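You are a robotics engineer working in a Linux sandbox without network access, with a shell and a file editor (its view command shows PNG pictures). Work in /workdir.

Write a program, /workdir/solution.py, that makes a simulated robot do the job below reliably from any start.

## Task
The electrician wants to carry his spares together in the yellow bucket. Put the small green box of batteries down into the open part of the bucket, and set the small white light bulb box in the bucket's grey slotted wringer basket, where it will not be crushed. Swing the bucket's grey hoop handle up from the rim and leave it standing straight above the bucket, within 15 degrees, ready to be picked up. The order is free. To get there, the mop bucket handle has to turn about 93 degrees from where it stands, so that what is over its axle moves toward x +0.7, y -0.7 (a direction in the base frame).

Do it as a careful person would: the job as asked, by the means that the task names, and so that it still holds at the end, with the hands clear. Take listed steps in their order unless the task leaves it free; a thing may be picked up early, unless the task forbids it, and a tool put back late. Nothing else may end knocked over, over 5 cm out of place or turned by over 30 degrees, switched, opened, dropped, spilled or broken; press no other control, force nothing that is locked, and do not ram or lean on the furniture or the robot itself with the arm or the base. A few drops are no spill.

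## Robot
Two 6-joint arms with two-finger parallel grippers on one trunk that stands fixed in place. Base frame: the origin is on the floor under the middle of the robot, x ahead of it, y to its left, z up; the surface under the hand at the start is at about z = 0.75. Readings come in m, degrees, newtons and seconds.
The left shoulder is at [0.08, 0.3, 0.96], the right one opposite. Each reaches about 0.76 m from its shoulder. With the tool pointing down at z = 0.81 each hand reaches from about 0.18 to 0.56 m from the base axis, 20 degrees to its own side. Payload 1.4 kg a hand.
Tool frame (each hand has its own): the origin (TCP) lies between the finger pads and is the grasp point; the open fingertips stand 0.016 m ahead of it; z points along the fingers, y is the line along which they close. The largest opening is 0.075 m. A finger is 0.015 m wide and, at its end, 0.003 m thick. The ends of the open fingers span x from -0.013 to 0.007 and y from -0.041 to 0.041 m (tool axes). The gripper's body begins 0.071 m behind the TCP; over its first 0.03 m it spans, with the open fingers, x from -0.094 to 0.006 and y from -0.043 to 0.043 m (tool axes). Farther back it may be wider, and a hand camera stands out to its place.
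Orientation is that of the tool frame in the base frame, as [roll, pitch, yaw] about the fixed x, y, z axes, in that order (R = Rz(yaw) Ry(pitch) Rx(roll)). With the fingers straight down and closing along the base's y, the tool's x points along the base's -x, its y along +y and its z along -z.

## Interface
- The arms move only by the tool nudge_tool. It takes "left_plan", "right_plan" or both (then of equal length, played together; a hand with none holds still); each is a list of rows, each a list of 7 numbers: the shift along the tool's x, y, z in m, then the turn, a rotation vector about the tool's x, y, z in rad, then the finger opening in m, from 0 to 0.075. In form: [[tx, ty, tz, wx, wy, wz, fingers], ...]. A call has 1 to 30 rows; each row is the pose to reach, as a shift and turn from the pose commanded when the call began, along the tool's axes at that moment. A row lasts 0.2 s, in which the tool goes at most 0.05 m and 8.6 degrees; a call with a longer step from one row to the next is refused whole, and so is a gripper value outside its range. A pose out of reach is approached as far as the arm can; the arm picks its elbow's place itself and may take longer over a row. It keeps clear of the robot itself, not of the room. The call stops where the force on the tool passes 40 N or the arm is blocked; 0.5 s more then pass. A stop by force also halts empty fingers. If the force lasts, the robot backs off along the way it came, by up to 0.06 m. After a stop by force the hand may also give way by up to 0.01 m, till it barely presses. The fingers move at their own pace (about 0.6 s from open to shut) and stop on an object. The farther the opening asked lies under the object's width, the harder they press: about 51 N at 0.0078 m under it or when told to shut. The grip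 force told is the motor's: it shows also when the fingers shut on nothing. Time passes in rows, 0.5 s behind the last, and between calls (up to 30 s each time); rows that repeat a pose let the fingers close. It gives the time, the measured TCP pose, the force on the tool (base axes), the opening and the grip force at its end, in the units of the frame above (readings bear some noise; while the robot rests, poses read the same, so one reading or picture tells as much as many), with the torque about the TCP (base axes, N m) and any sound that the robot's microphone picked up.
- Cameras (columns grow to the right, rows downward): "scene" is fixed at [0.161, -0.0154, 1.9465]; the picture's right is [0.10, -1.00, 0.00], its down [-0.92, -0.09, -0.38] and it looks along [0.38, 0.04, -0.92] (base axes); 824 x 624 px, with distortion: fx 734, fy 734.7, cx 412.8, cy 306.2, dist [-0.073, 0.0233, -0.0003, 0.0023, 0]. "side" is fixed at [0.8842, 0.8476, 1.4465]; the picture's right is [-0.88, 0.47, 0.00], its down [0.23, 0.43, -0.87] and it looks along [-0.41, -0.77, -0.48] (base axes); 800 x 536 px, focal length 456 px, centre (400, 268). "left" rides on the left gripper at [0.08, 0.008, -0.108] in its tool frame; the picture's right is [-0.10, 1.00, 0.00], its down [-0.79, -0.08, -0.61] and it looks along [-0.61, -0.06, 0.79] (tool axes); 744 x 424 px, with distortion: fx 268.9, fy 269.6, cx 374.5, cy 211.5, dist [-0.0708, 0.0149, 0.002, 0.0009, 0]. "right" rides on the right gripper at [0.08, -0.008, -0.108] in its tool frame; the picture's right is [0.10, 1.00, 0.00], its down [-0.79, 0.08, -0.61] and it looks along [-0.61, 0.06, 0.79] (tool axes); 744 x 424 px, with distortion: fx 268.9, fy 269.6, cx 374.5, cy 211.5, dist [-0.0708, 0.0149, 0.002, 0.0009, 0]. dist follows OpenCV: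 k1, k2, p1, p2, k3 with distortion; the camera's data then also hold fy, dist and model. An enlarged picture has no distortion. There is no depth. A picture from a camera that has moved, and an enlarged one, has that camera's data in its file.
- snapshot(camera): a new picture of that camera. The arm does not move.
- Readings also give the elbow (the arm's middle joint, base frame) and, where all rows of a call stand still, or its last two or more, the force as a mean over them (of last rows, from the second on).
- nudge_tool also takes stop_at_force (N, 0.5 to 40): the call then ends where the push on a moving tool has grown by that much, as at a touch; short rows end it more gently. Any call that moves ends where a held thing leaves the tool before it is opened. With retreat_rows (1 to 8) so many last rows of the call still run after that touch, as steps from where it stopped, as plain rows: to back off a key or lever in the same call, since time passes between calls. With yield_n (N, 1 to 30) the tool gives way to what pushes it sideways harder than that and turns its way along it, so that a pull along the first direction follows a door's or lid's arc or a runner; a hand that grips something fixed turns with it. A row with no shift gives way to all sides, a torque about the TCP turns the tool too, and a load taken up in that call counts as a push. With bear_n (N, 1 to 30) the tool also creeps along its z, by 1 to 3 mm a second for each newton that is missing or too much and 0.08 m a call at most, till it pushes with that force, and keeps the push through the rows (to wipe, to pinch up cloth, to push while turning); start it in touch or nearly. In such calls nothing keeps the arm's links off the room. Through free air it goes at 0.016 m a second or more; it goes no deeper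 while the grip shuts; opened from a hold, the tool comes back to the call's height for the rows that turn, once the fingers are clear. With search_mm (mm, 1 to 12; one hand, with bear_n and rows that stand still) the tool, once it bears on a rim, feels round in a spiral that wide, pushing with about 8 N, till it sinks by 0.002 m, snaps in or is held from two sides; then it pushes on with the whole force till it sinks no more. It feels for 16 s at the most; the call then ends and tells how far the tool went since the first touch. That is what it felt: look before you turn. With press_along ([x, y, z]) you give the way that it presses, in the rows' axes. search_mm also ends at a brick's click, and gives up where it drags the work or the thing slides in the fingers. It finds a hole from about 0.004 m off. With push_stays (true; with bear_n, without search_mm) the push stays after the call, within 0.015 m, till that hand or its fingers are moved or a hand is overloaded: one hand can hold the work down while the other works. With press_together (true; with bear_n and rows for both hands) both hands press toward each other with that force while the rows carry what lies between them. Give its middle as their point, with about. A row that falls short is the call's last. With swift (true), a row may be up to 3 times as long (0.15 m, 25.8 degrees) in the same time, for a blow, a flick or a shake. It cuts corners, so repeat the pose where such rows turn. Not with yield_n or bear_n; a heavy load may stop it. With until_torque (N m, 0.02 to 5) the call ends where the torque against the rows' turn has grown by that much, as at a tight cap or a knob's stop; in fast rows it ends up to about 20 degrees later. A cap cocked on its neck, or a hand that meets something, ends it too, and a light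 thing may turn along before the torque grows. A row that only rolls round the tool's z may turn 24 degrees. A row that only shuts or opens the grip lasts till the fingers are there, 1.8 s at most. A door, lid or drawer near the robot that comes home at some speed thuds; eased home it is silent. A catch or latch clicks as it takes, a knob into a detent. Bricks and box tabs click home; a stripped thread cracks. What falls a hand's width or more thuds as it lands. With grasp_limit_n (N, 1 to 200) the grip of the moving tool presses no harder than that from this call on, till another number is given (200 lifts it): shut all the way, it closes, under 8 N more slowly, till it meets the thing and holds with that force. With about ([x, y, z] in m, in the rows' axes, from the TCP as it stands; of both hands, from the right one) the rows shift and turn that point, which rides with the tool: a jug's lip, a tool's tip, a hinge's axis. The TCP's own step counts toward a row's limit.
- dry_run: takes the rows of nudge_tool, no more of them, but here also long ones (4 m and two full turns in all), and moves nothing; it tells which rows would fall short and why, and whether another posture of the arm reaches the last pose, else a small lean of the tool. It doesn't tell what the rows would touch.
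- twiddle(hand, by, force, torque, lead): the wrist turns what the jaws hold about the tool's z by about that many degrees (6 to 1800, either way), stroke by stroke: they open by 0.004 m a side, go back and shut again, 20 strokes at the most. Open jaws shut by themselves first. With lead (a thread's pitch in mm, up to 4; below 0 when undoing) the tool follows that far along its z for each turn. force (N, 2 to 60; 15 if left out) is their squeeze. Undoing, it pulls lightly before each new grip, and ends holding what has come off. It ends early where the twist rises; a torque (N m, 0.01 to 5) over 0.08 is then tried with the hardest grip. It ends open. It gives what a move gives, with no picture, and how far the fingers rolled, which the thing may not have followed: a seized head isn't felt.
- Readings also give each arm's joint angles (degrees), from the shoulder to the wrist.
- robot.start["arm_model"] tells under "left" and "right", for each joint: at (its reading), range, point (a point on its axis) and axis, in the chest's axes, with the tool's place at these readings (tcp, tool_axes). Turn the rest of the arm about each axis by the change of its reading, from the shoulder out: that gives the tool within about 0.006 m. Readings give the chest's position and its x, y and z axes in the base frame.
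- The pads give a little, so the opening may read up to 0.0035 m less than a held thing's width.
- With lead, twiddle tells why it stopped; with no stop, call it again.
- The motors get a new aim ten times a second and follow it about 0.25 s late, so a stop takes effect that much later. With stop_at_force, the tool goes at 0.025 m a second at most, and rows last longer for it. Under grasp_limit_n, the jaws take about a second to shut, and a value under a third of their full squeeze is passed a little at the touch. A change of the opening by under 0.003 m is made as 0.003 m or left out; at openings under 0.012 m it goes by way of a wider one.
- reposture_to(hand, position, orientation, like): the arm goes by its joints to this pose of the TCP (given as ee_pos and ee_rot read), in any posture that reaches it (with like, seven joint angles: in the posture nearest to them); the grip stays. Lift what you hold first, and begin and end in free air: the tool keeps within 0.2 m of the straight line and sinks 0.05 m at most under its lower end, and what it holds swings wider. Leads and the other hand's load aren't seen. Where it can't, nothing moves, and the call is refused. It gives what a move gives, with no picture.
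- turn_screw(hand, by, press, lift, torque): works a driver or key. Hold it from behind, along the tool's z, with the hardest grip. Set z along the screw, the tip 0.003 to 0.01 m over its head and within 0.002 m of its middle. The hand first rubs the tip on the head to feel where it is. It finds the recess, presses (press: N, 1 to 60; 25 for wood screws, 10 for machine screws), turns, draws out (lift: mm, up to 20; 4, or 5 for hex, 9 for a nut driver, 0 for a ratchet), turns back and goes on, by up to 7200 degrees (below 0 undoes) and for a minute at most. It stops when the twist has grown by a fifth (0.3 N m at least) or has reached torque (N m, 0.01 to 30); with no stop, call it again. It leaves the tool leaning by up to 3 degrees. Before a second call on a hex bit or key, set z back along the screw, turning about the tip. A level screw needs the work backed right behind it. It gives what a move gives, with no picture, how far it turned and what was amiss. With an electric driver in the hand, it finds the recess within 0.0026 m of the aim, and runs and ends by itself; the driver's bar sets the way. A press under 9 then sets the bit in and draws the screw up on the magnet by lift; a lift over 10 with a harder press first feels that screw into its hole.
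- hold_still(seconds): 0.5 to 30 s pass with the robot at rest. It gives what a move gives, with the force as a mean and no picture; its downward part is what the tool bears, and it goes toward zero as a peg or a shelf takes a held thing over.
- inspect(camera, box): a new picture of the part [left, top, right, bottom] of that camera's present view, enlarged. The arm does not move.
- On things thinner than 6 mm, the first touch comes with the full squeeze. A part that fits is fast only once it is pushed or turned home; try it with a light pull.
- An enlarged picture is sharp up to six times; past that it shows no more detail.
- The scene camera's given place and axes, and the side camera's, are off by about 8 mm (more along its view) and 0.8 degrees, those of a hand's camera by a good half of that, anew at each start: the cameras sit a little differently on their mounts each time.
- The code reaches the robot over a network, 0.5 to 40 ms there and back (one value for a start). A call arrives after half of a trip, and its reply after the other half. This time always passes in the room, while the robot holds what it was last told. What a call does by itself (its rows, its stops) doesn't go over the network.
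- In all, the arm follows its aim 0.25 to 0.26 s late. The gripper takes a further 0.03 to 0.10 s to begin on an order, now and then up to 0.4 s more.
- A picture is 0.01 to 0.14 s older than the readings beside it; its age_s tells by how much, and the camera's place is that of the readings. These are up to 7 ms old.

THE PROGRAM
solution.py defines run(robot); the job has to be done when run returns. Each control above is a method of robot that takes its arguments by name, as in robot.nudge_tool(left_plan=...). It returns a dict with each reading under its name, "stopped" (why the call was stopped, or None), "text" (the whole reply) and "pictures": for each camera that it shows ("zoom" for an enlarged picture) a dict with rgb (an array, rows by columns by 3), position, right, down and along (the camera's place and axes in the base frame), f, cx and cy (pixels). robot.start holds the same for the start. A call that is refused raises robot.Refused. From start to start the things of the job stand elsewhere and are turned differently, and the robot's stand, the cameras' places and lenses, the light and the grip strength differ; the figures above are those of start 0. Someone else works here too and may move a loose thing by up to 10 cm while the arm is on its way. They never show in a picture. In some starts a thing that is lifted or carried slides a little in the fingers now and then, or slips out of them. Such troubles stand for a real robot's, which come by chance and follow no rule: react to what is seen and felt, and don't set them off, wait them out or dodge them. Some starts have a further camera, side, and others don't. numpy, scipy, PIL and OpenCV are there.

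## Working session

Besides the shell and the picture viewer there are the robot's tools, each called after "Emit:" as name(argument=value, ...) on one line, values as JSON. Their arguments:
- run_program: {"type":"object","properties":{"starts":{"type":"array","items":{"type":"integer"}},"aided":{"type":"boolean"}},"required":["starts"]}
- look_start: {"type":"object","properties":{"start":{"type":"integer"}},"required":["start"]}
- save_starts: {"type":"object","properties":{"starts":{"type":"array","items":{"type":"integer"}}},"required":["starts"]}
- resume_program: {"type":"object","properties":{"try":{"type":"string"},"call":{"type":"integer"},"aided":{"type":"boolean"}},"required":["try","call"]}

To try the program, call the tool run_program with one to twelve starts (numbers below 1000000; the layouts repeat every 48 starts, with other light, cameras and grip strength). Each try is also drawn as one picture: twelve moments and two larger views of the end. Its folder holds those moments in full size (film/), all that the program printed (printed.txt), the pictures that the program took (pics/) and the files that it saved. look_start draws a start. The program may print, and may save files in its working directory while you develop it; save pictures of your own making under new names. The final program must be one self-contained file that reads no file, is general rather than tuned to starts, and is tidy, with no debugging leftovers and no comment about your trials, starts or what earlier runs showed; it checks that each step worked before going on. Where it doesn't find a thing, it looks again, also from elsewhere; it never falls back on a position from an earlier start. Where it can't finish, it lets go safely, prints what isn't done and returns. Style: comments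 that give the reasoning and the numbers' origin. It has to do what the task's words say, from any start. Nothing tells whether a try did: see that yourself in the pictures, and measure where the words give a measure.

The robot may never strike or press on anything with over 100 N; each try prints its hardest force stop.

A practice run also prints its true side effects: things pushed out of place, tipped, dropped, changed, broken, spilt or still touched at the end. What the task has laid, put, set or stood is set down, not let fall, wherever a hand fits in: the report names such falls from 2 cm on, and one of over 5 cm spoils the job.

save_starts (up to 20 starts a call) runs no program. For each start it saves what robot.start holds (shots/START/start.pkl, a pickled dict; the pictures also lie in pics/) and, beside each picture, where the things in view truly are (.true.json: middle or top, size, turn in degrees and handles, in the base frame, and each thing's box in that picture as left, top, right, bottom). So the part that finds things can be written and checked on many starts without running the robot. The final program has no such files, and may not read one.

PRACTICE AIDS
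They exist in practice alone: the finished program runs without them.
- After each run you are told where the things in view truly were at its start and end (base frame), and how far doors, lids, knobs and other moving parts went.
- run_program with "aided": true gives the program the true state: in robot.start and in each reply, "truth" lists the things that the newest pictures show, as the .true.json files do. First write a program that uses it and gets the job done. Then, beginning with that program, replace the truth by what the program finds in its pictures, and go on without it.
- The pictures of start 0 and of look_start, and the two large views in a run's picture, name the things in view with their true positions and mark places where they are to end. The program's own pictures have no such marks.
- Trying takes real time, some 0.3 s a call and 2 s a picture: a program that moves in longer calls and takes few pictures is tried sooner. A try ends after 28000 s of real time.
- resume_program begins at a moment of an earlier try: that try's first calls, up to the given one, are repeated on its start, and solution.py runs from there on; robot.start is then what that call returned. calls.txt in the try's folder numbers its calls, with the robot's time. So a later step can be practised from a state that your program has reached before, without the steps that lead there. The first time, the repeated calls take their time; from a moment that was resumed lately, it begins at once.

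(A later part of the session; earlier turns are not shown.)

View /workdir/start0/pics/000_scene.png

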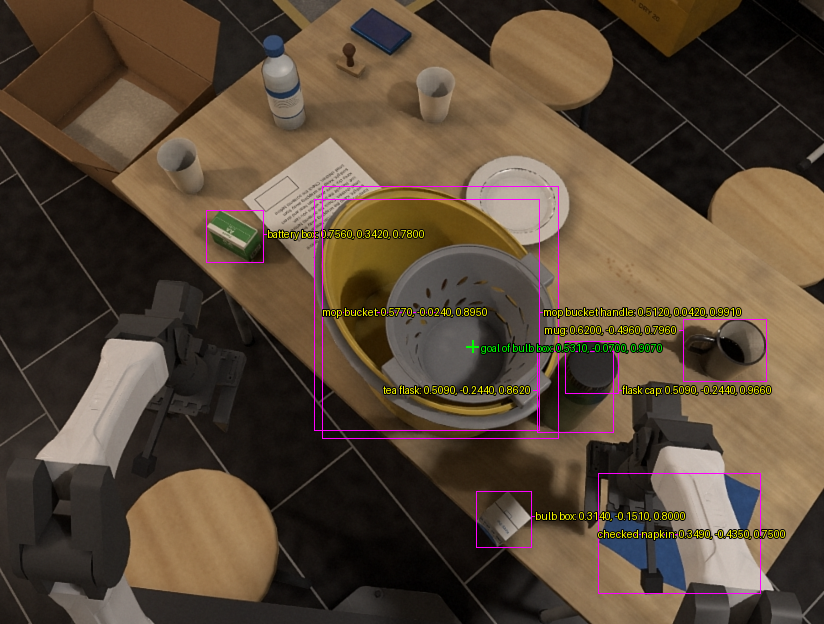

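```bash
cd /workdir/dev; cat t17.py; cat common.py; sed -n 60,110p ../runs/010_start0/solution.py; cat ../runs/010_start0/printed.txt | cut -c1-200 | head -60
```

```text
from t16 import *
B0,Q=pickle.load(open('t16.pkl','rb')); B=place(.585,146); H=held(60)
Q,c=plan(B,transfer(Q,B0,B),H,w=.046); Q,c=plan(B,Q,H,w=.046); print(c)
for q in Q:
    T=inverse(standing(B))@forward(q,1); az=heading(T[:3,2]); tilt=np.degrees(np.arccos(-T[2,2])); R=inverse(pointing([0,0,0],az,tilt))@T
    print(q.round(),T[:3,3].round(3),round(az%360),round(tilt),round(heading(R[:3,0])))
import pickle, json, numpy as np, cv2, glob, os
def load(s):
    st=pickle.load(open(f'/workdir/shots/{s}/start.pkl','rb'))
    tr={}
    for cam in ('side','left','right','scene'):
        p=f'/workdir/shots/{s}/pics/000_{cam}.true.json'
        if os.path.exists(p):
            for t in json.load(open(p))['things']:
                n=t['name']
                if 'top' in t and n=='mop bucket': n='goal'
                tr[n]=t
    return st,tr
def tile(ims,cols):
    h=max(i.shape[0] for i in ims); w=max(i.shape[1] for i in ims)
    rows=(len(ims)+cols-1)//cols
    out=np.zeros((rows*h,cols*w,3),np.uint8)
    for k,i in enumerate(ims):
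        out[(k//cols)*h:(k//cols)*h+i.shape[0],(k%cols)*w:(k%cols)*w+i.shape[1]]=i
    return out
def save(p,rgb): cv2.imwrite(p,np.ascontiguousarray(rgb[:,:,::-1]))
def proj(c,P):
    P=np.asarray(P,float)-np.asarray(c['position'])
    z=P@np.asarray(c['along']); x=P@np.asarray(c['right'])/z; y=P@np.asarray(c['down'])/z
    if c.get('dist') is not None:
        k1,k2,p1,p2,k3=c['dist']; r=x*x+y*y; g=1+k1*r+k2*r*r+k3*r**3
        x,y=x*g+2*p1*x*y+p2*(r+2*x*x), y*g+p1*(r+2*y*y)+2*p2*x*y
    return np.stack([c['f']*x+c['cx'],c.get('fy',c['f'])*y+c['cy']],-1)
def ray(c,uv):
    uv=np.asarray(uv,float)
    xd=(uv[...,0]-c['cx'])/c['f']; yd=(uv[...,1]-c['cy'])/c.get('fy',c['f']); x,y=xd,yd
    if c.get('dist') is not None:
        k1,k2,p1,p2,k3=c['dist']
        for _ in range(12):
            r=x*x+y*y; g=1+k1*r+k2*r*r+k3*r**3
            x,y=(xd-2*p1*x*y-p2*(r+2*x*x))/g,(yd-p1*(r+2*y*y)-2*p2*x*y)/g
    return x[...,None]*np.asarray(c['right'])+y[...,None]*np.asarray(c['down'])+np.asarray(c['along'])
def onz(c,uv,z):
    d=ray(c,uv); p=np.asarray(c['position']); return p+d*((z-p[2])/d[...,2])[...,None]
def ortho(c,o,ex,ey,hx,hy,res=0.001,grid=0.05):
    a=np.arange(-hx,hx,res); b=np.arange(hy,-hy,-res)
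    A,B=np.meshgrid(a,b)
    uv=proj(c,np.asarray(o)+A[...,None]*np.asarray(ex)+B[...,None]*np.asarray(ey)).astype(np.float32)
    im=cv2.remap(c['rgb'],uv[...,0],uv[...,1],cv2.INTER_CUBIC)
    if grid:
        for x in np.arange(-10,11)*grid:
            for y in np.arange(-10,11)*grid:
                cv2.drawMarker(im,(int(round((x+hx)/res)),int(round((hy-y)/res))),(255,0,0) if x==0 or y==0 else (0,255,255),cv2.MARKER_CROSS,5)
    return im
def gam(im,g=0.6): return (255*(im/255.)**g).astype(np.uint8)
U=np.array([.7071,.7071,0]); V=np.array([-.7071,.7071,0])
from scipy.spatial.transform import Rotation as Rot
def pose(r,h): return np.array(r[h+'_ee_pos']),Rot.from_euler('xyz',r[h+'_ee_rot'],degrees=True).as_matrix()
def lastrun(n=1): return sorted(glob.glob('/workdir/runs/*'))[-n]
        t['goal' if 'top' in x and x['name']=='mop bucket' else x['name']]=x
    return t
def bframe(r):
    t=truth(r)['mop bucket']; return np.array(t['centre'])*[1,1,0],np.radians(t['yaw']+180)
def settle(A,p,R,n=2,tag='settle'):
    for _ in range(n):
        pm,Rm=A.read(); A.line(A.p+(p-pm),R@Rm.T@A.R,tag=tag)
def rimpose(B,yaw,psi=25,tilt=58,z=1.012):
    a,b=.182,.133; t=np.arctan(b/a*np.tan(np.radians(psi)))
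    return B+rz(yaw)@[a*np.cos(t),b*np.sin(t),z],toolR(np.degrees(yaw)+psi-90,tilt)
PATH= [[0.1224, -0.0089, 1.11, 0.6809, 0.6649, -0.3068, -0.0061], [0.1223, -0.0055, 1.09, 0.6876, 0.6707, -0.2776, -0.0131], [0.1141, -0.0028, 1.07, 0.6939, 0.6719, -0.2578, -0.0247], [0.1095, -0.0019, 1.05, 0.695, 0.6777, -0.2379, -0.0329], [0.1042, -0.0046, 1.03, 0.6957, 0.6814, -0.2244, -0.0368], [0.0946, -0.0069, 1.01, 0.6982, 0.6808, -0.2174, -0.0423], [0.084, -0.0126, 0.99, 0.6992, 0.6748, -0.2262, -0.0678], [0.0733, 0.043, 0.97, 0.6941, 0.6875, -0.1479, -0.1538], [0.0668, 0.0492, 0.95, 0.6688, 0.71, -0.1107, -0.1907], [0.0607, 0.0493, 0.93, 0.6395, 0.7402, -0.0813, -0.1909], [0.0545, 0.0573, 0.91, 0.5016, 0.8424, 0.0081, -0.1968], [0.048, 0.0592, 0.89, 0.4335, 0.8795, 0.0452, -0.1912], [0.0435, 0.0574, 0.87, 0.4062, 0.8943, 0.0529, -0.1798], [0.0406, 0.0507, 0.85, 0.3997, 0.9006, 0.0412, -0.1656], [0.045, 0.0461, 0.83, 0.4151, 0.8978, 0.0342, -0.1431]]
def run(robot):
    L=Arm(robot,'left'); B,yaw=bframe(robot.start); B0,yaw0=B,yaw
    def shot(cam,tag):
        r=robot.snapshot(camera=cam); t=truth(r); b=t.get('mop bucket'); h=t.get('mop bucket handle')
        print('SHOT',tag,b and (b['centre'],b['yaw'],b['tilt']),h and h['now']); pickle.dump((L.r,r),open(f'shot_{tag}.pkl','wb')); return r
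    def swing(B,yaw,B1,yaw1):
        p,R=rimpose(B,yaw); L.w=.055
        L.joint(ik(p+Z*.06-R[:,2]*.02,R)); settle(L,p+Z*.06-R[:,2]*.02,R,1); off=L.p-L.read()[0]; shot('left','pre%d'%np.degrees(yaw))
        L.line(p+off,step=.012); settle(L,p,R,1); L.grip(0); shot('left','grip%d'%np.degrees(yaw))
        off=L.p-p; c0=B+rz(yaw)@[-.065,0,0]; c1=B1+rz(yaw1)@[-.065,0,0]
        for part in (np.linspace(0,.5,11)[1:],np.linspace(.5,1,11)[1:]):
            ps=[]
            for s in part:
                y=yaw+(yaw1-yaw)*s; pp,RR=rimpose(c0+(c1-c0)*s+rz(y)@[.065,0,0],y); ps.append((pp+off,RR))
            L.play(ps,'swing')
        r=shot('side','swung%d'%np.degrees(yaw))
        L.grip(.05); L.line(L.p+Z*.08)
    L.repost(L.p+Z*.1,L.R); L.joint([0,20,55,50,90,0])
    y1=yaw+np.radians(65); swing(B,yaw,B+rz(yaw)@[-.065,0,0]+rz(y1)@[.065,0,0],y1)
    B,yaw=bframe(shot('scene','a')); L.w=.04
    P=[(B+rz(yaw)@x[:3],rz(yaw)@Rot.from_quat(x[3:]).as_matrix()) for x in PATH]
    L.joint(ik(*P[0])); settle(L,*P[0],1); shot('left','in0')
    for k in range(1,len(P)):
        pm,Rm=L.read(); off=(L.p-pm)*.5
        if not L.line(P[k][0]+off,P[k][1],step=.012,turn=4,tag='in%d'%k): break
        if k in (3,6,9,12,14): shot('left','in%d'%k)
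    shot('side','deep'); shot('scene','deep')
    ps=[]
    for j in range(k-1,-1,-1): L.line(*P[j],step=.012,turn=4,tag='out%d'%j)
    B,yaw=bframe(shot('scene','b'))
    swing(B,yaw,B0,yaw0)
    B,yaw=bframe(shot('scene','c'))
    # hoop
    hp=lambda a,r=.143: B+rz(yaw)@[0,r*np.sin(np.radians(a)),.996+r*np.cos(np.radians(a))]
    R=toolR(np.degrees(yaw)-90+10,88,-90); p=hp(93,.151); L.w=.04
    L.joint([0,15,70,20,90,0]); L.joint(ik(p-R[:,2]*.06,R)); settle(L,p-R[:,2]*.06,R,1); shot('left','hoop0')
    off=L.p-L.read()[0]; L.line(p+off,step=.01); settle(L,p,R,1); shot('left','hoop1'); L.grip(0,grasp_limit_n=15); shot('side','hoop1')
    off=L.p-p
    for a0 in (93,62,31):
        L.play([(B*0+hp(a)+off-R[:,2]*.008,R) for a in np.linspace(a0,a0-31,9)[1:]],'hoop'); shot('side','hoop%d'%a0)
repost t 1.0 p [0.3968 0.3029 0.9807] err [-0.1  0.3 -4.6] rot [-0.   0.6  0. ] F [1.2, 0.8, -0.9] w 0.0751 0.1 q [-0.3 24.9 74.  81.5 90.4 -0.3]  
joint t 3.5 p [0.5636 0.2982 1.1476] err [ 0.5 -1.8 -7.9] rot [-0.   1.2  0.3] F [4.3, 1.0, 3.5] w 0.0751 0.1 q [ 0.3 20.6 55.2 50.4 90.5  0.3]  
joint t 5.7 p [0.6497 0.1374 1.0868] err [-2.8  3.4  4.2] rot [-0.1 -0.1  0.5] F [-11.9, 2.5, -5.9] w 0.0551 0.1 q [14.4 42.4 38.9 40.6 85.7 -2.6]  
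settle t 6.3 p [0.6532 0.1337 1.0807] err [-2.2  3.2  2.3] rot [-0.1  0.1  0.5] F [-13.0, 3.2, -6.7] w 0.0551 0.1 q [14.6 43.9 37.5 40.8 85.3 -2.8]  
SHOT pre45 ([0.577, -0.024, 0.895], -135.0, 0) 93.0
line t 8.1 p [0.6693 0.1279 1.0206] err [-1.4  2.9 10.9] rot [-0.4 -0.9  0.4] F [6.7, -1.6, 3.1] w 0.0551 0.1 q [14.8 43.  53.9 24.3 85.4 -2.7]  
settle t 8.8 p [0.6692 0.1275 1.0118] err [-0.6  2.3 10.7] rot [-0.4 -0.8  0.2] F [4.2, -0.3, 2.3] w 0.0551 0.1 q [14.8 43.8 54.  24.4 85.5 -2.9]  
grip t 9.9 p [0.6678 0.1233 1.0078] err [-2.  -1.9  6.7] rot [-1.  -0.2 -0.8] F [-3.6, 1.5, 0.2] w 0.0159 50.7 q [14.9 44.1 54.  24.5 84.2 -2.8]  
SHOT grip45 ([0.578, -0.023, 0.895], -135.0, 0) 93.0
swing t 12.4 p [0.5507 0.1478 1.0095] err [  8.8 -20.2   8.4] rot [-5.3 -2.5 -3.2] F [8.3, -3.6, 1.6] w 0.0141 50.9 q [ 23.4  15.9  97.3  10.7 115.   22.4]  
swing t 14.9 p [0.4252 0.1201 1.0169] err [ 14.3 -15.3  15.8] rot [-5.8 -6.1  0.3] F [-0.7, 3.5, 0.3] w 0.0129 50.8 q [ 43.   18.   85.2  65.7 147.9  86.9]  
SHOT swung45 ([0.536, -0.014, 0.895], -63.0, 0) 93.0
grip t 16.0 p [0.4139 0.1326 1.0118] err [ 3.  -2.8 10.7] rot [-1.  -2.4 -0. ] F [-1.5, 0.0, 2.4] w 0.05 0.0 q [ 43.1  18.6  85.6  70.2 148.8  86.2]  
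line t 17.3 p [0.4106 0.137  1.0775] err [-0.3  1.6 -3.6] rot [ 0.3 -0.8 -0.2] F [-2.8, 4.2, -3.6] w 0.05 0.0 q [ 42.9  20.9  67.2  87.8 148.7  85.5]  {'left hand out of reach, approached as far as th
SHOT a ([0.524, -0.002, 0.895], -66.0, 0) 93.0
joint t 20.0 p [0.4808 0.1141 1.0996] err [ -1.5   0.7 -10.4] rot [ 0.5  0.6 -0.2] F [-4.8, -0.2, -4.5] w 0.04 0.0 q [19.5 22.6 55.2 67.3 88.2 42.5]  
settle t 20.7 p [0.4825 0.1141 1.1195] err [-1.4  1.3 -0.9] rot [ 0.  -0.8 -0.3] F [-6.4, 2.1, -4.7] w 0.04 0.1 q [19.3 23.2 50.3 69.4 87.9 42.5]  
SHOT in0 ([0.524, -0.002, 0.895], -66.0, 0) 93.0
in1 t 21.9 p [0.4795 0.1132 1.0882] err [-0.5  1.9 -2.3] rot [-0.  -0.6 -0.1] F [-4.9, 1.2, -2.7] w 0.04 0.0 q [19.4 23.7 55.5 68.  87.4 42.5]  
in2 t 22.8 p [0.4817 0.106  1.0721] err [1.3 3.6 1. ] rot [ 0.  -1.1 -0. ] F [3.6, 0.0, 3.4] w 0.04 0.0 q [19.8 25.8 55.6 67.8 86.6 42.7]  
in3 t 23.7 p [0.4812 0.1021 1.051 ] err [0.7 5.1 1.5] rot [ 0.2 -0.8  0.1] F [3.5, -0.7, 3.9] w 0.04 0.0 q [20.  27.2 57.8 66.9 86.  43.6]  
SHOT in3 ([0.524, -0.002, 0.895], -66.0, 0) 93.0
in4 t 24.6 p [0.486  0.0975 1.0289] err [ 0.5  5.  -0.4] rot [ 0.1 -0.9  0.1] F [1.2, 1.3, 2.6] w 0.04 0.0 q [20.2 28.8 60.3 64.2 85.7 44. ]  
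in5 t 25.5 p [0.4914 0.0888 1.0093] err [-0.2  4.1 -0.9] rot [ 0.2 -0.6 -0.1] F [-3.7, 2.0, -1.2] w 0.04 0.0 q [20.8 31.4 60.6 62.4 85.2 44.2]  
in6 t 26.4 p [0.5013 0.0779 0.9924] err [-0.1  0.1  2. ] rot [ 0.3 -0.8 -0.1] F [-1.1, -0.5, 1.9] w 0.04 0.0 q [20.6 33.  62.9 57.3 82.3 44.1]  
SHOT in6 ([0.524, -0.002, 0.895], -66.0, 0) 93.0
in7 t 27.9 p [0.4582 0.0486 0.9677] err [ 3.2  1.2 -1.3] rot [-0.1 -1.3 -0.3] F [-3.0, 1.9, -0.3] w 0.04 0.1 q [22.5 33.7 68.  59.2 73.2 48.3]  
in8 t 28.8 p [0.4516 0.04   0.9485] err [ 1.3  1.6 -2.2] rot [ 0.2 -1.2 -0.5] F [-4.7, 1.4, -0.2] w 0.04 0.1 q [22.4 36.6 68.6 59.3 69.4 51.9]  
in9 t 29.7 p [0.4528 0.0341 0.9262] err [-0.8  1.5 -4.9] rot [ 0.  -0.3 -0.3] F [-4.7, 1.7, -1.2] w 0.04 0.1 q [22.7 40.3 67.8 59.6 69.3 57. ]  
SHOT in9 ([0.524, -0.002, 0.895], -66.0, 0) 93.0
in10 t 31.4 p [0.4528 0.0247 0.9098] err [ 2.9  1.  -2.6] rot [ 0.1 -1.  -0.1] F [-4.4, 1.1, 0.6] w 0.04 0.0 q [22.9 44.2 65.6 63.7 68.5 76.2]  
in11 t 32.5 p [0.4511 0.0184 0.89  ] err [ 2.2  1.1 -1.3] rot [ 0.  -0.8 -0.1] F [1.3, 0.6, 0.8] w 0.04 0.1 q [23.4 46.2 67.  62.8 67.9 85.5]  
in12 t 33.4 p [0.4532 0.0165 0.8693] err [ 0.4  2.7 -1.4] rot [-0.3 -0.1 -0.4] F [-4.6, 1.9, -0.3] w 0.04 0.1 q [23.6 48.5 67.4 61.3 68.3 88.9]  
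SHOT in12 ([0.524, -0.002, 0.895], -66.0, 0) 93.0
in13 t 34.3 p [0.4618 0.0138 0.8489] err [ 0.8  0.7 -1.8] rot [-0.7 -0.2 -0.3] F [-9.0, 4.1, -0.3] w 0.04 0.1 q [24.  50.8 67.5 57.8 70.1 90.5]  
in14 t 35.2 p [0.4653 0.0182 0.8324] err [ 2.1 -1.8  1.5] rot [-0.8 -0.5  0.2] F [0.8, 1.2, 1.9] w 0.04 0.0 q [24.2 52.2 67.6 56.3 72.8 89.2]  
SHOT in14 ([0.524, -0.002, 0.895], -66.0, 0) 93.0
SHOT deep ([0.524, -0.002, 0.895], -66.0, 0) 93.0
SHOT deep ([0.524, -0.002, 0.895], -66.0, 0) 93.0
out13 t 36.2 p [0.4605 0.0162 0.8345] err [ -0.7   1.7 -15.5] rot [ 0.8  0.2 -0.4] F [5.3, -2.0, -2.0] w 0.04 0.0 q [24.2 52.  68.1 56.9 71.3 90.4]  
out12 t 37.1 p [0.4528 0.0167 0.8538] err [ -1.1   2.3 -16.2] rot [0.8 0.5 0.1] F [-0.9, -0.6, -0.4] w 0.04 0.0 q [23.8 50.  68.  60.  69.  89.6]  
out11 t 38.0 p [0.4481 0.0177 0.8755] err [ -2.3  -0.1 -14.5] rot [ 0.6  0.6 -0.1] F [-7.1, 0.8, -2.0] w 0.04 0.0 q [23.6 47.8 67.4 62.3 67.9 85.6]  
out10 t 39.1 p [0.4475 0.0233 0.8961] err [ -2.   -1.2 -13.9] rot [ 0.3  0.9 -0.2] F [7.3, -2.9, -1.4] w 0.04 0.0 q [23.1 45.5 66.7 63.1 67.9 76.4]  
out9 t 40.8 p [0.4515 0.0316 0.9181] err [ -2.8  -1.8 -11.9] rot [ 0.   1.2 -0.4] F [1.0, -1.1, 0.6] w 0.04 0.0 q [22.9 41.8 67.  60.1 68.8 57.2]  
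out8 t 41.8 p [0.4514 0.039  0.9378] err [ -0.5  -0.  -12.2] rot [ 0.2  1.  -0.2] F [6.8, -3.6, -0.4] w 0.04 0.1 q [22.3 38.7 67.7 60.1 68.7 52.3]  
out7 t 42.7 p [0.4549 0.0481 0.9613] err [-0.   0.6 -8.7] rot [-0.4  0.6 -0.2] F [7.4, -2.5, 0.8] w 0.04 0.1 q [22.4 34.5 68.2 59.7 72.2 48.6]  
out6 t 44.4 p [0.4993 0.0771 0.9797] err [ -2.   -2.8 -10.3] rot [-0.1  1.1 -0.4] F [-2.8, 1.0, -3.3] w 0.04 0.0 q [20.4 34.1 63.8 57.1 81.1 44.1]  
out5 t 45.3 p [0.4914 0.0879 0.9953] err [ -0.4   0.7 -14.7] rot [-0.   1.1 -0.4] F [1.2, 0.0, -2.6] w 0.04 0.0 q [20.6 32.6 61.6 61.7 84.3 44.2]  
out4 t 46.2 p [0.486  0.0942 1.0164] err [  0.2  -0.9 -13.6] rot [ 0.1  1.2 -0.3] F [1.8, -0.6, -0.8] w 0.04 0.0 q [20.3 30.7 59.9 64.6 84.9 44.1]  
out3 t 47.1 p [0.483  0.0969 1.0367] err [  1.8  -1.9 -13.3] rot [ 0.1  1.1 -0.2] F [-0.7, 0.1, -3.2] w 0.04 0.0 q [20.3 29.  58.1 66.4 85.3 43.9]  
out2 t 48.0 p [0.4806 0.1015 1.0554] err [  0.5  -1.9 -14.6] rot [-0.1  1.1 -0.3] F [0.2, 0.0, -2.2] w 0.04 0.1 q [20.1 26.7 57.8 66.6 85.8 43.1]  
out1 t 48.9 p [0.4816 0.1099 1.0762] err [  2.3  -2.1 -13.8] rot [ 0.   0.8 -0.5] F [-0.8, -0.8, -2.0] w 0.04 0.0 q [19.5 25.  56.1 67.5 86.9 42.5]  
out0 t 49.9 p [0.4824 0.113  1.0975] err [  0.1  -0.4 -12.5] rot [ 0.1  0.8 -0.2] F [6.6, -3.5, 4.1] w 0.04 0.1 q [19.4 23.  55.1 67.  87.7 42.6]  
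SHOT b ([0.524, -0.002, 0.895], -66.0, 0) 93.0
joint t 52.2 p [0.4211 0.1232 1.0624] err [ 17.5  -1.9 -20.2] rot [-16.2  11.7  -4.8] F [1.3, -0.3, 2.5] w 0.0551 0.1 q [ 35.5  24.7  57.4  87.7 127.1  77.6]  {'left hand out of reach, approached as f
settle t 53.0 p [0.4185 0.1247 1.0581] err [ 32.4  -2.4 -44.7] rot [-29.7  22.4  -9. ] F [2.3, -1.1, 1.8] w 0.0551 0.1 q [ 36.8  24.5  59.4  87.6 130.1  79.1]  {'left hand out of reach, approached as 
SHOT pre114 ([0.524, -0.002, 0.895], -66.0, 0) 93.0
line t 54.5 p [0.3975 0.1181 1.0128] err [ 15.1 -22.2 -43.9] rot [-29.3  23.   -8.7] F [4.3, -3.5, 3.6] w 0.0551 0.2 q [ 39.5  20.   76.2  78.4 130.4  82.7]  
settle t 55.6 p [0.4135 0.1304 1.0038] err [ 13.9 -29.7 -52.1] rot [-29.9  21.8  -9.1] F [-0.2, 3.0, 1.0] w 0.0551 0.1 q [ 43.1  24.2  79.   79.8 148.   95.1]  
grip t 57.0 p [0.4132 0.1328 1.0034] err [ 13.6 -27.3 -52.5] rot [-29.   22.   -8.9] F [3.0, -2.1, 2.8] w 0.0303 51.3 q [ 43.1  24.3  79.3  80.  148.6  94.9]  
```

```bash
cd /workdir/dev; grep -l -i "push" *.py; for f in $(grep -l -i "push" t*.py); do echo "== $f"; cat $f; done; cat dry.py; cat ../runs/006_start41/printed.txt | cut -c1-330 | head -30; ls ../runs/*/solution.py
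```

```text
t14.py
== t14.py
from lib import *
src=open('/workdir/solution.py').read().split('class Arm')[0].replace('faulthandler.dump_traceback_later(1200, exit=True, file=sys.__stderr__)','')
exec(src)
rows=[]
for s in range(48):
    st,tr=load(s); B=np.array(tr['mop bucket']['centre']); b=tr['battery box']; c=np.array(b['centre']); d=c-[.06,.3,0]; az=heading(d); rng=np.hypot(*d[:2]); phi=wrap(b['yaw']-az,180)
    uv=[(c-B)@U,(c-B)@V]
    def ok(off,t):
        a=az+off; p=c-.022*rz(np.radians(a))[:,0]+Z*.012; q=ik(p,toolR(a,t))
        return q is not None and q[2]>30 and abs(q[3])<84 and abs(q[4]-90)<80 and abs(q[5])<112
    w=[max([o for o in range(-1,91) if any(ok(max(o,0),t) for t in ts)],default=-9) for ts in (range(40,63,2),range(40,78,2))]
    rows.append((rng,'%2d range %.3f az %5.1f phi %6.1f window %3d %3d  uv %.3f %.3f edge %.3f bucket %.3f %.3f %s'%(s,rng,az,phi,*w,*uv,.15+.135*uv[0]-uv[1],*B[:2],'' if abs(phi)<w[0] else '+' if abs(phi)<w[1] else 'PUSH')))
for r in sorted(rows): print(r[1])
st,tr=load(0); print(list(tr)); 
for s in range(0,48,6):
    st,tr=load(s); B=np.array(tr['mop bucket']['centre']); print({n:(round((np.array(t['centre'])-B)@U,3),round((np.array(t['centre'])-B)@V,3)) for n,t in tr.items() if 'centre' in t})
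# offline check of a practice program against an ideal robot
import sys,faulthandler,os
from common import *
import importlib.util
sp=importlib.util.spec_from_file_location('sol','/workdir/solution.py'); m=importlib.util.module_from_spec(sp); sp.loader.exec_module(m)
faulthandler.dump_traceback_later(60,exit=True); os.makedirs('/tmp/dry',exist_ok=True); os.chdir('/tmp/dry')
class R:
    def __init__(s,k):
        s.start,tr=load(k); s.start['truth']=[t for n,t in tr.items()]; s.st=dict(s.start); s.n=0
    def nudge_tool(s,**kw):
        for h,sg in(('left',1),('right',-1)):
            if h+'_plan' in kw:
                p0,R0=pose(s.st,h); pp,RR=p0,R0
                for r in kw[h+'_plan']:
                    p,Rm=p0+R0@r[:3],R0@Rot.from_rotvec(r[3:6]).as_matrix(); q=m.ik(p,Rm,sg); s.n+=1
                    assert np.linalg.norm(p-pp)<.0501 and Rot.from_matrix(Rm@RR.T).magnitude()<.151
                    if q is None or abs(q[3])>88 or abs(q[4]-90)>88 or abs(q[5])>118 or q[2]>175: print('LIMIT',h,q,file=sys.stderr)
                    pp,RR=p,Rm
                s.st=dict(s.st); s.st[h+'_ee_pos']=list(p); s.st[h+'_ee_rot']=list(Rot.from_matrix(Rm).as_euler('xyz',degrees=True)); s.st[h+'_joint angles']=list(np.insert(q,2,0).round())
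        s.st.pop('arm_model',0); return s.st
    def snapshot(s,**k): return s.st
    inspect=snapshot
for k in map(int,sys.argv[1:]):
    r=R(k); m.run(r); print('rows',r.n,file=sys.stderr)
repost t 1.0 p [0.3963 0.2999 0.9808] err [-0.9  0.1 -4.6] rot [ 0.   0.7 -0.1] F [-4.0, 0.5, -2.5] w 0.075 0.1 q [ 0.2 25.1 73.7 81.8 90.4 -0.3]  
joint t 4.2 p [0.6037 0.324  0.8602] err [ 1.9 -0.2  8. ] rot [-0.1 -0.3  0.3] F [0.7, -0.9, 2.1] w 0.075 0.0 q [ -3.9  33.8 105.4 -14.4  84.6  -3.7]  
line t 6.6 p [0.6569 0.3236 0.7948] err [-2.1  2.4  2.8] rot [-0.   0.3  0. ] F [-6.3, 1.1, 1.7] w 0.075 0.1 q [ -3.5  51.8  89.6 -15.9  84.7  -3.7]  
grip t 9.9 p [0.6593 0.3231 0.7963] err [0.3 1.9 4.3] rot [-0.2 -0.5 -0.1] F [-8.1, -0.1, 3.9] w 0.0399 16.0 q [ -3.5  51.9  89.5 -16.6  84.5  -3.6]  
line t 12.1 p [0.6292 0.3211 0.8483] err [ -9.9  -1.1 -23.7] rot [-0.2  3.6 -0.1] F [-0.8, 0.6, -2.9] w 0.0399 16.0 q [-3.3 40.7 93.3 -5.2 84.8 -3.7]  
joint t 14.1 p [0.6099 0.3017 1.0083] err [ -5.4   1.7 -26.9] rot [-0.1  4.  -0.5] F [-3.1, 0.5, -4.9] w 0.0399 16.3 q [-0.4 36.6 56.6 45.8 89.3 -0.6]  
joint t 15.8 p [0.5682 0.1645 1.0999] err [ -2.8   1.4 -21.9] rot [0.9 3.3 0.1] F [3.4, -0.3, -1.3] w 0.0399 15.8 q [14.9 30.6 47.4 55.5 90.  -0.1]  
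../runs/004_start0/solution.py
../runs/005_start0/solution.py
../runs/006_start41/solution.py
../runs/007_start41/solution.py
../runs/008_start44/solution.py
../runs/009_start41/solution.py
../runs/010_start0/solution.py
../runs/011_start18/solution.py
../runs/011_start22/solution.py
```

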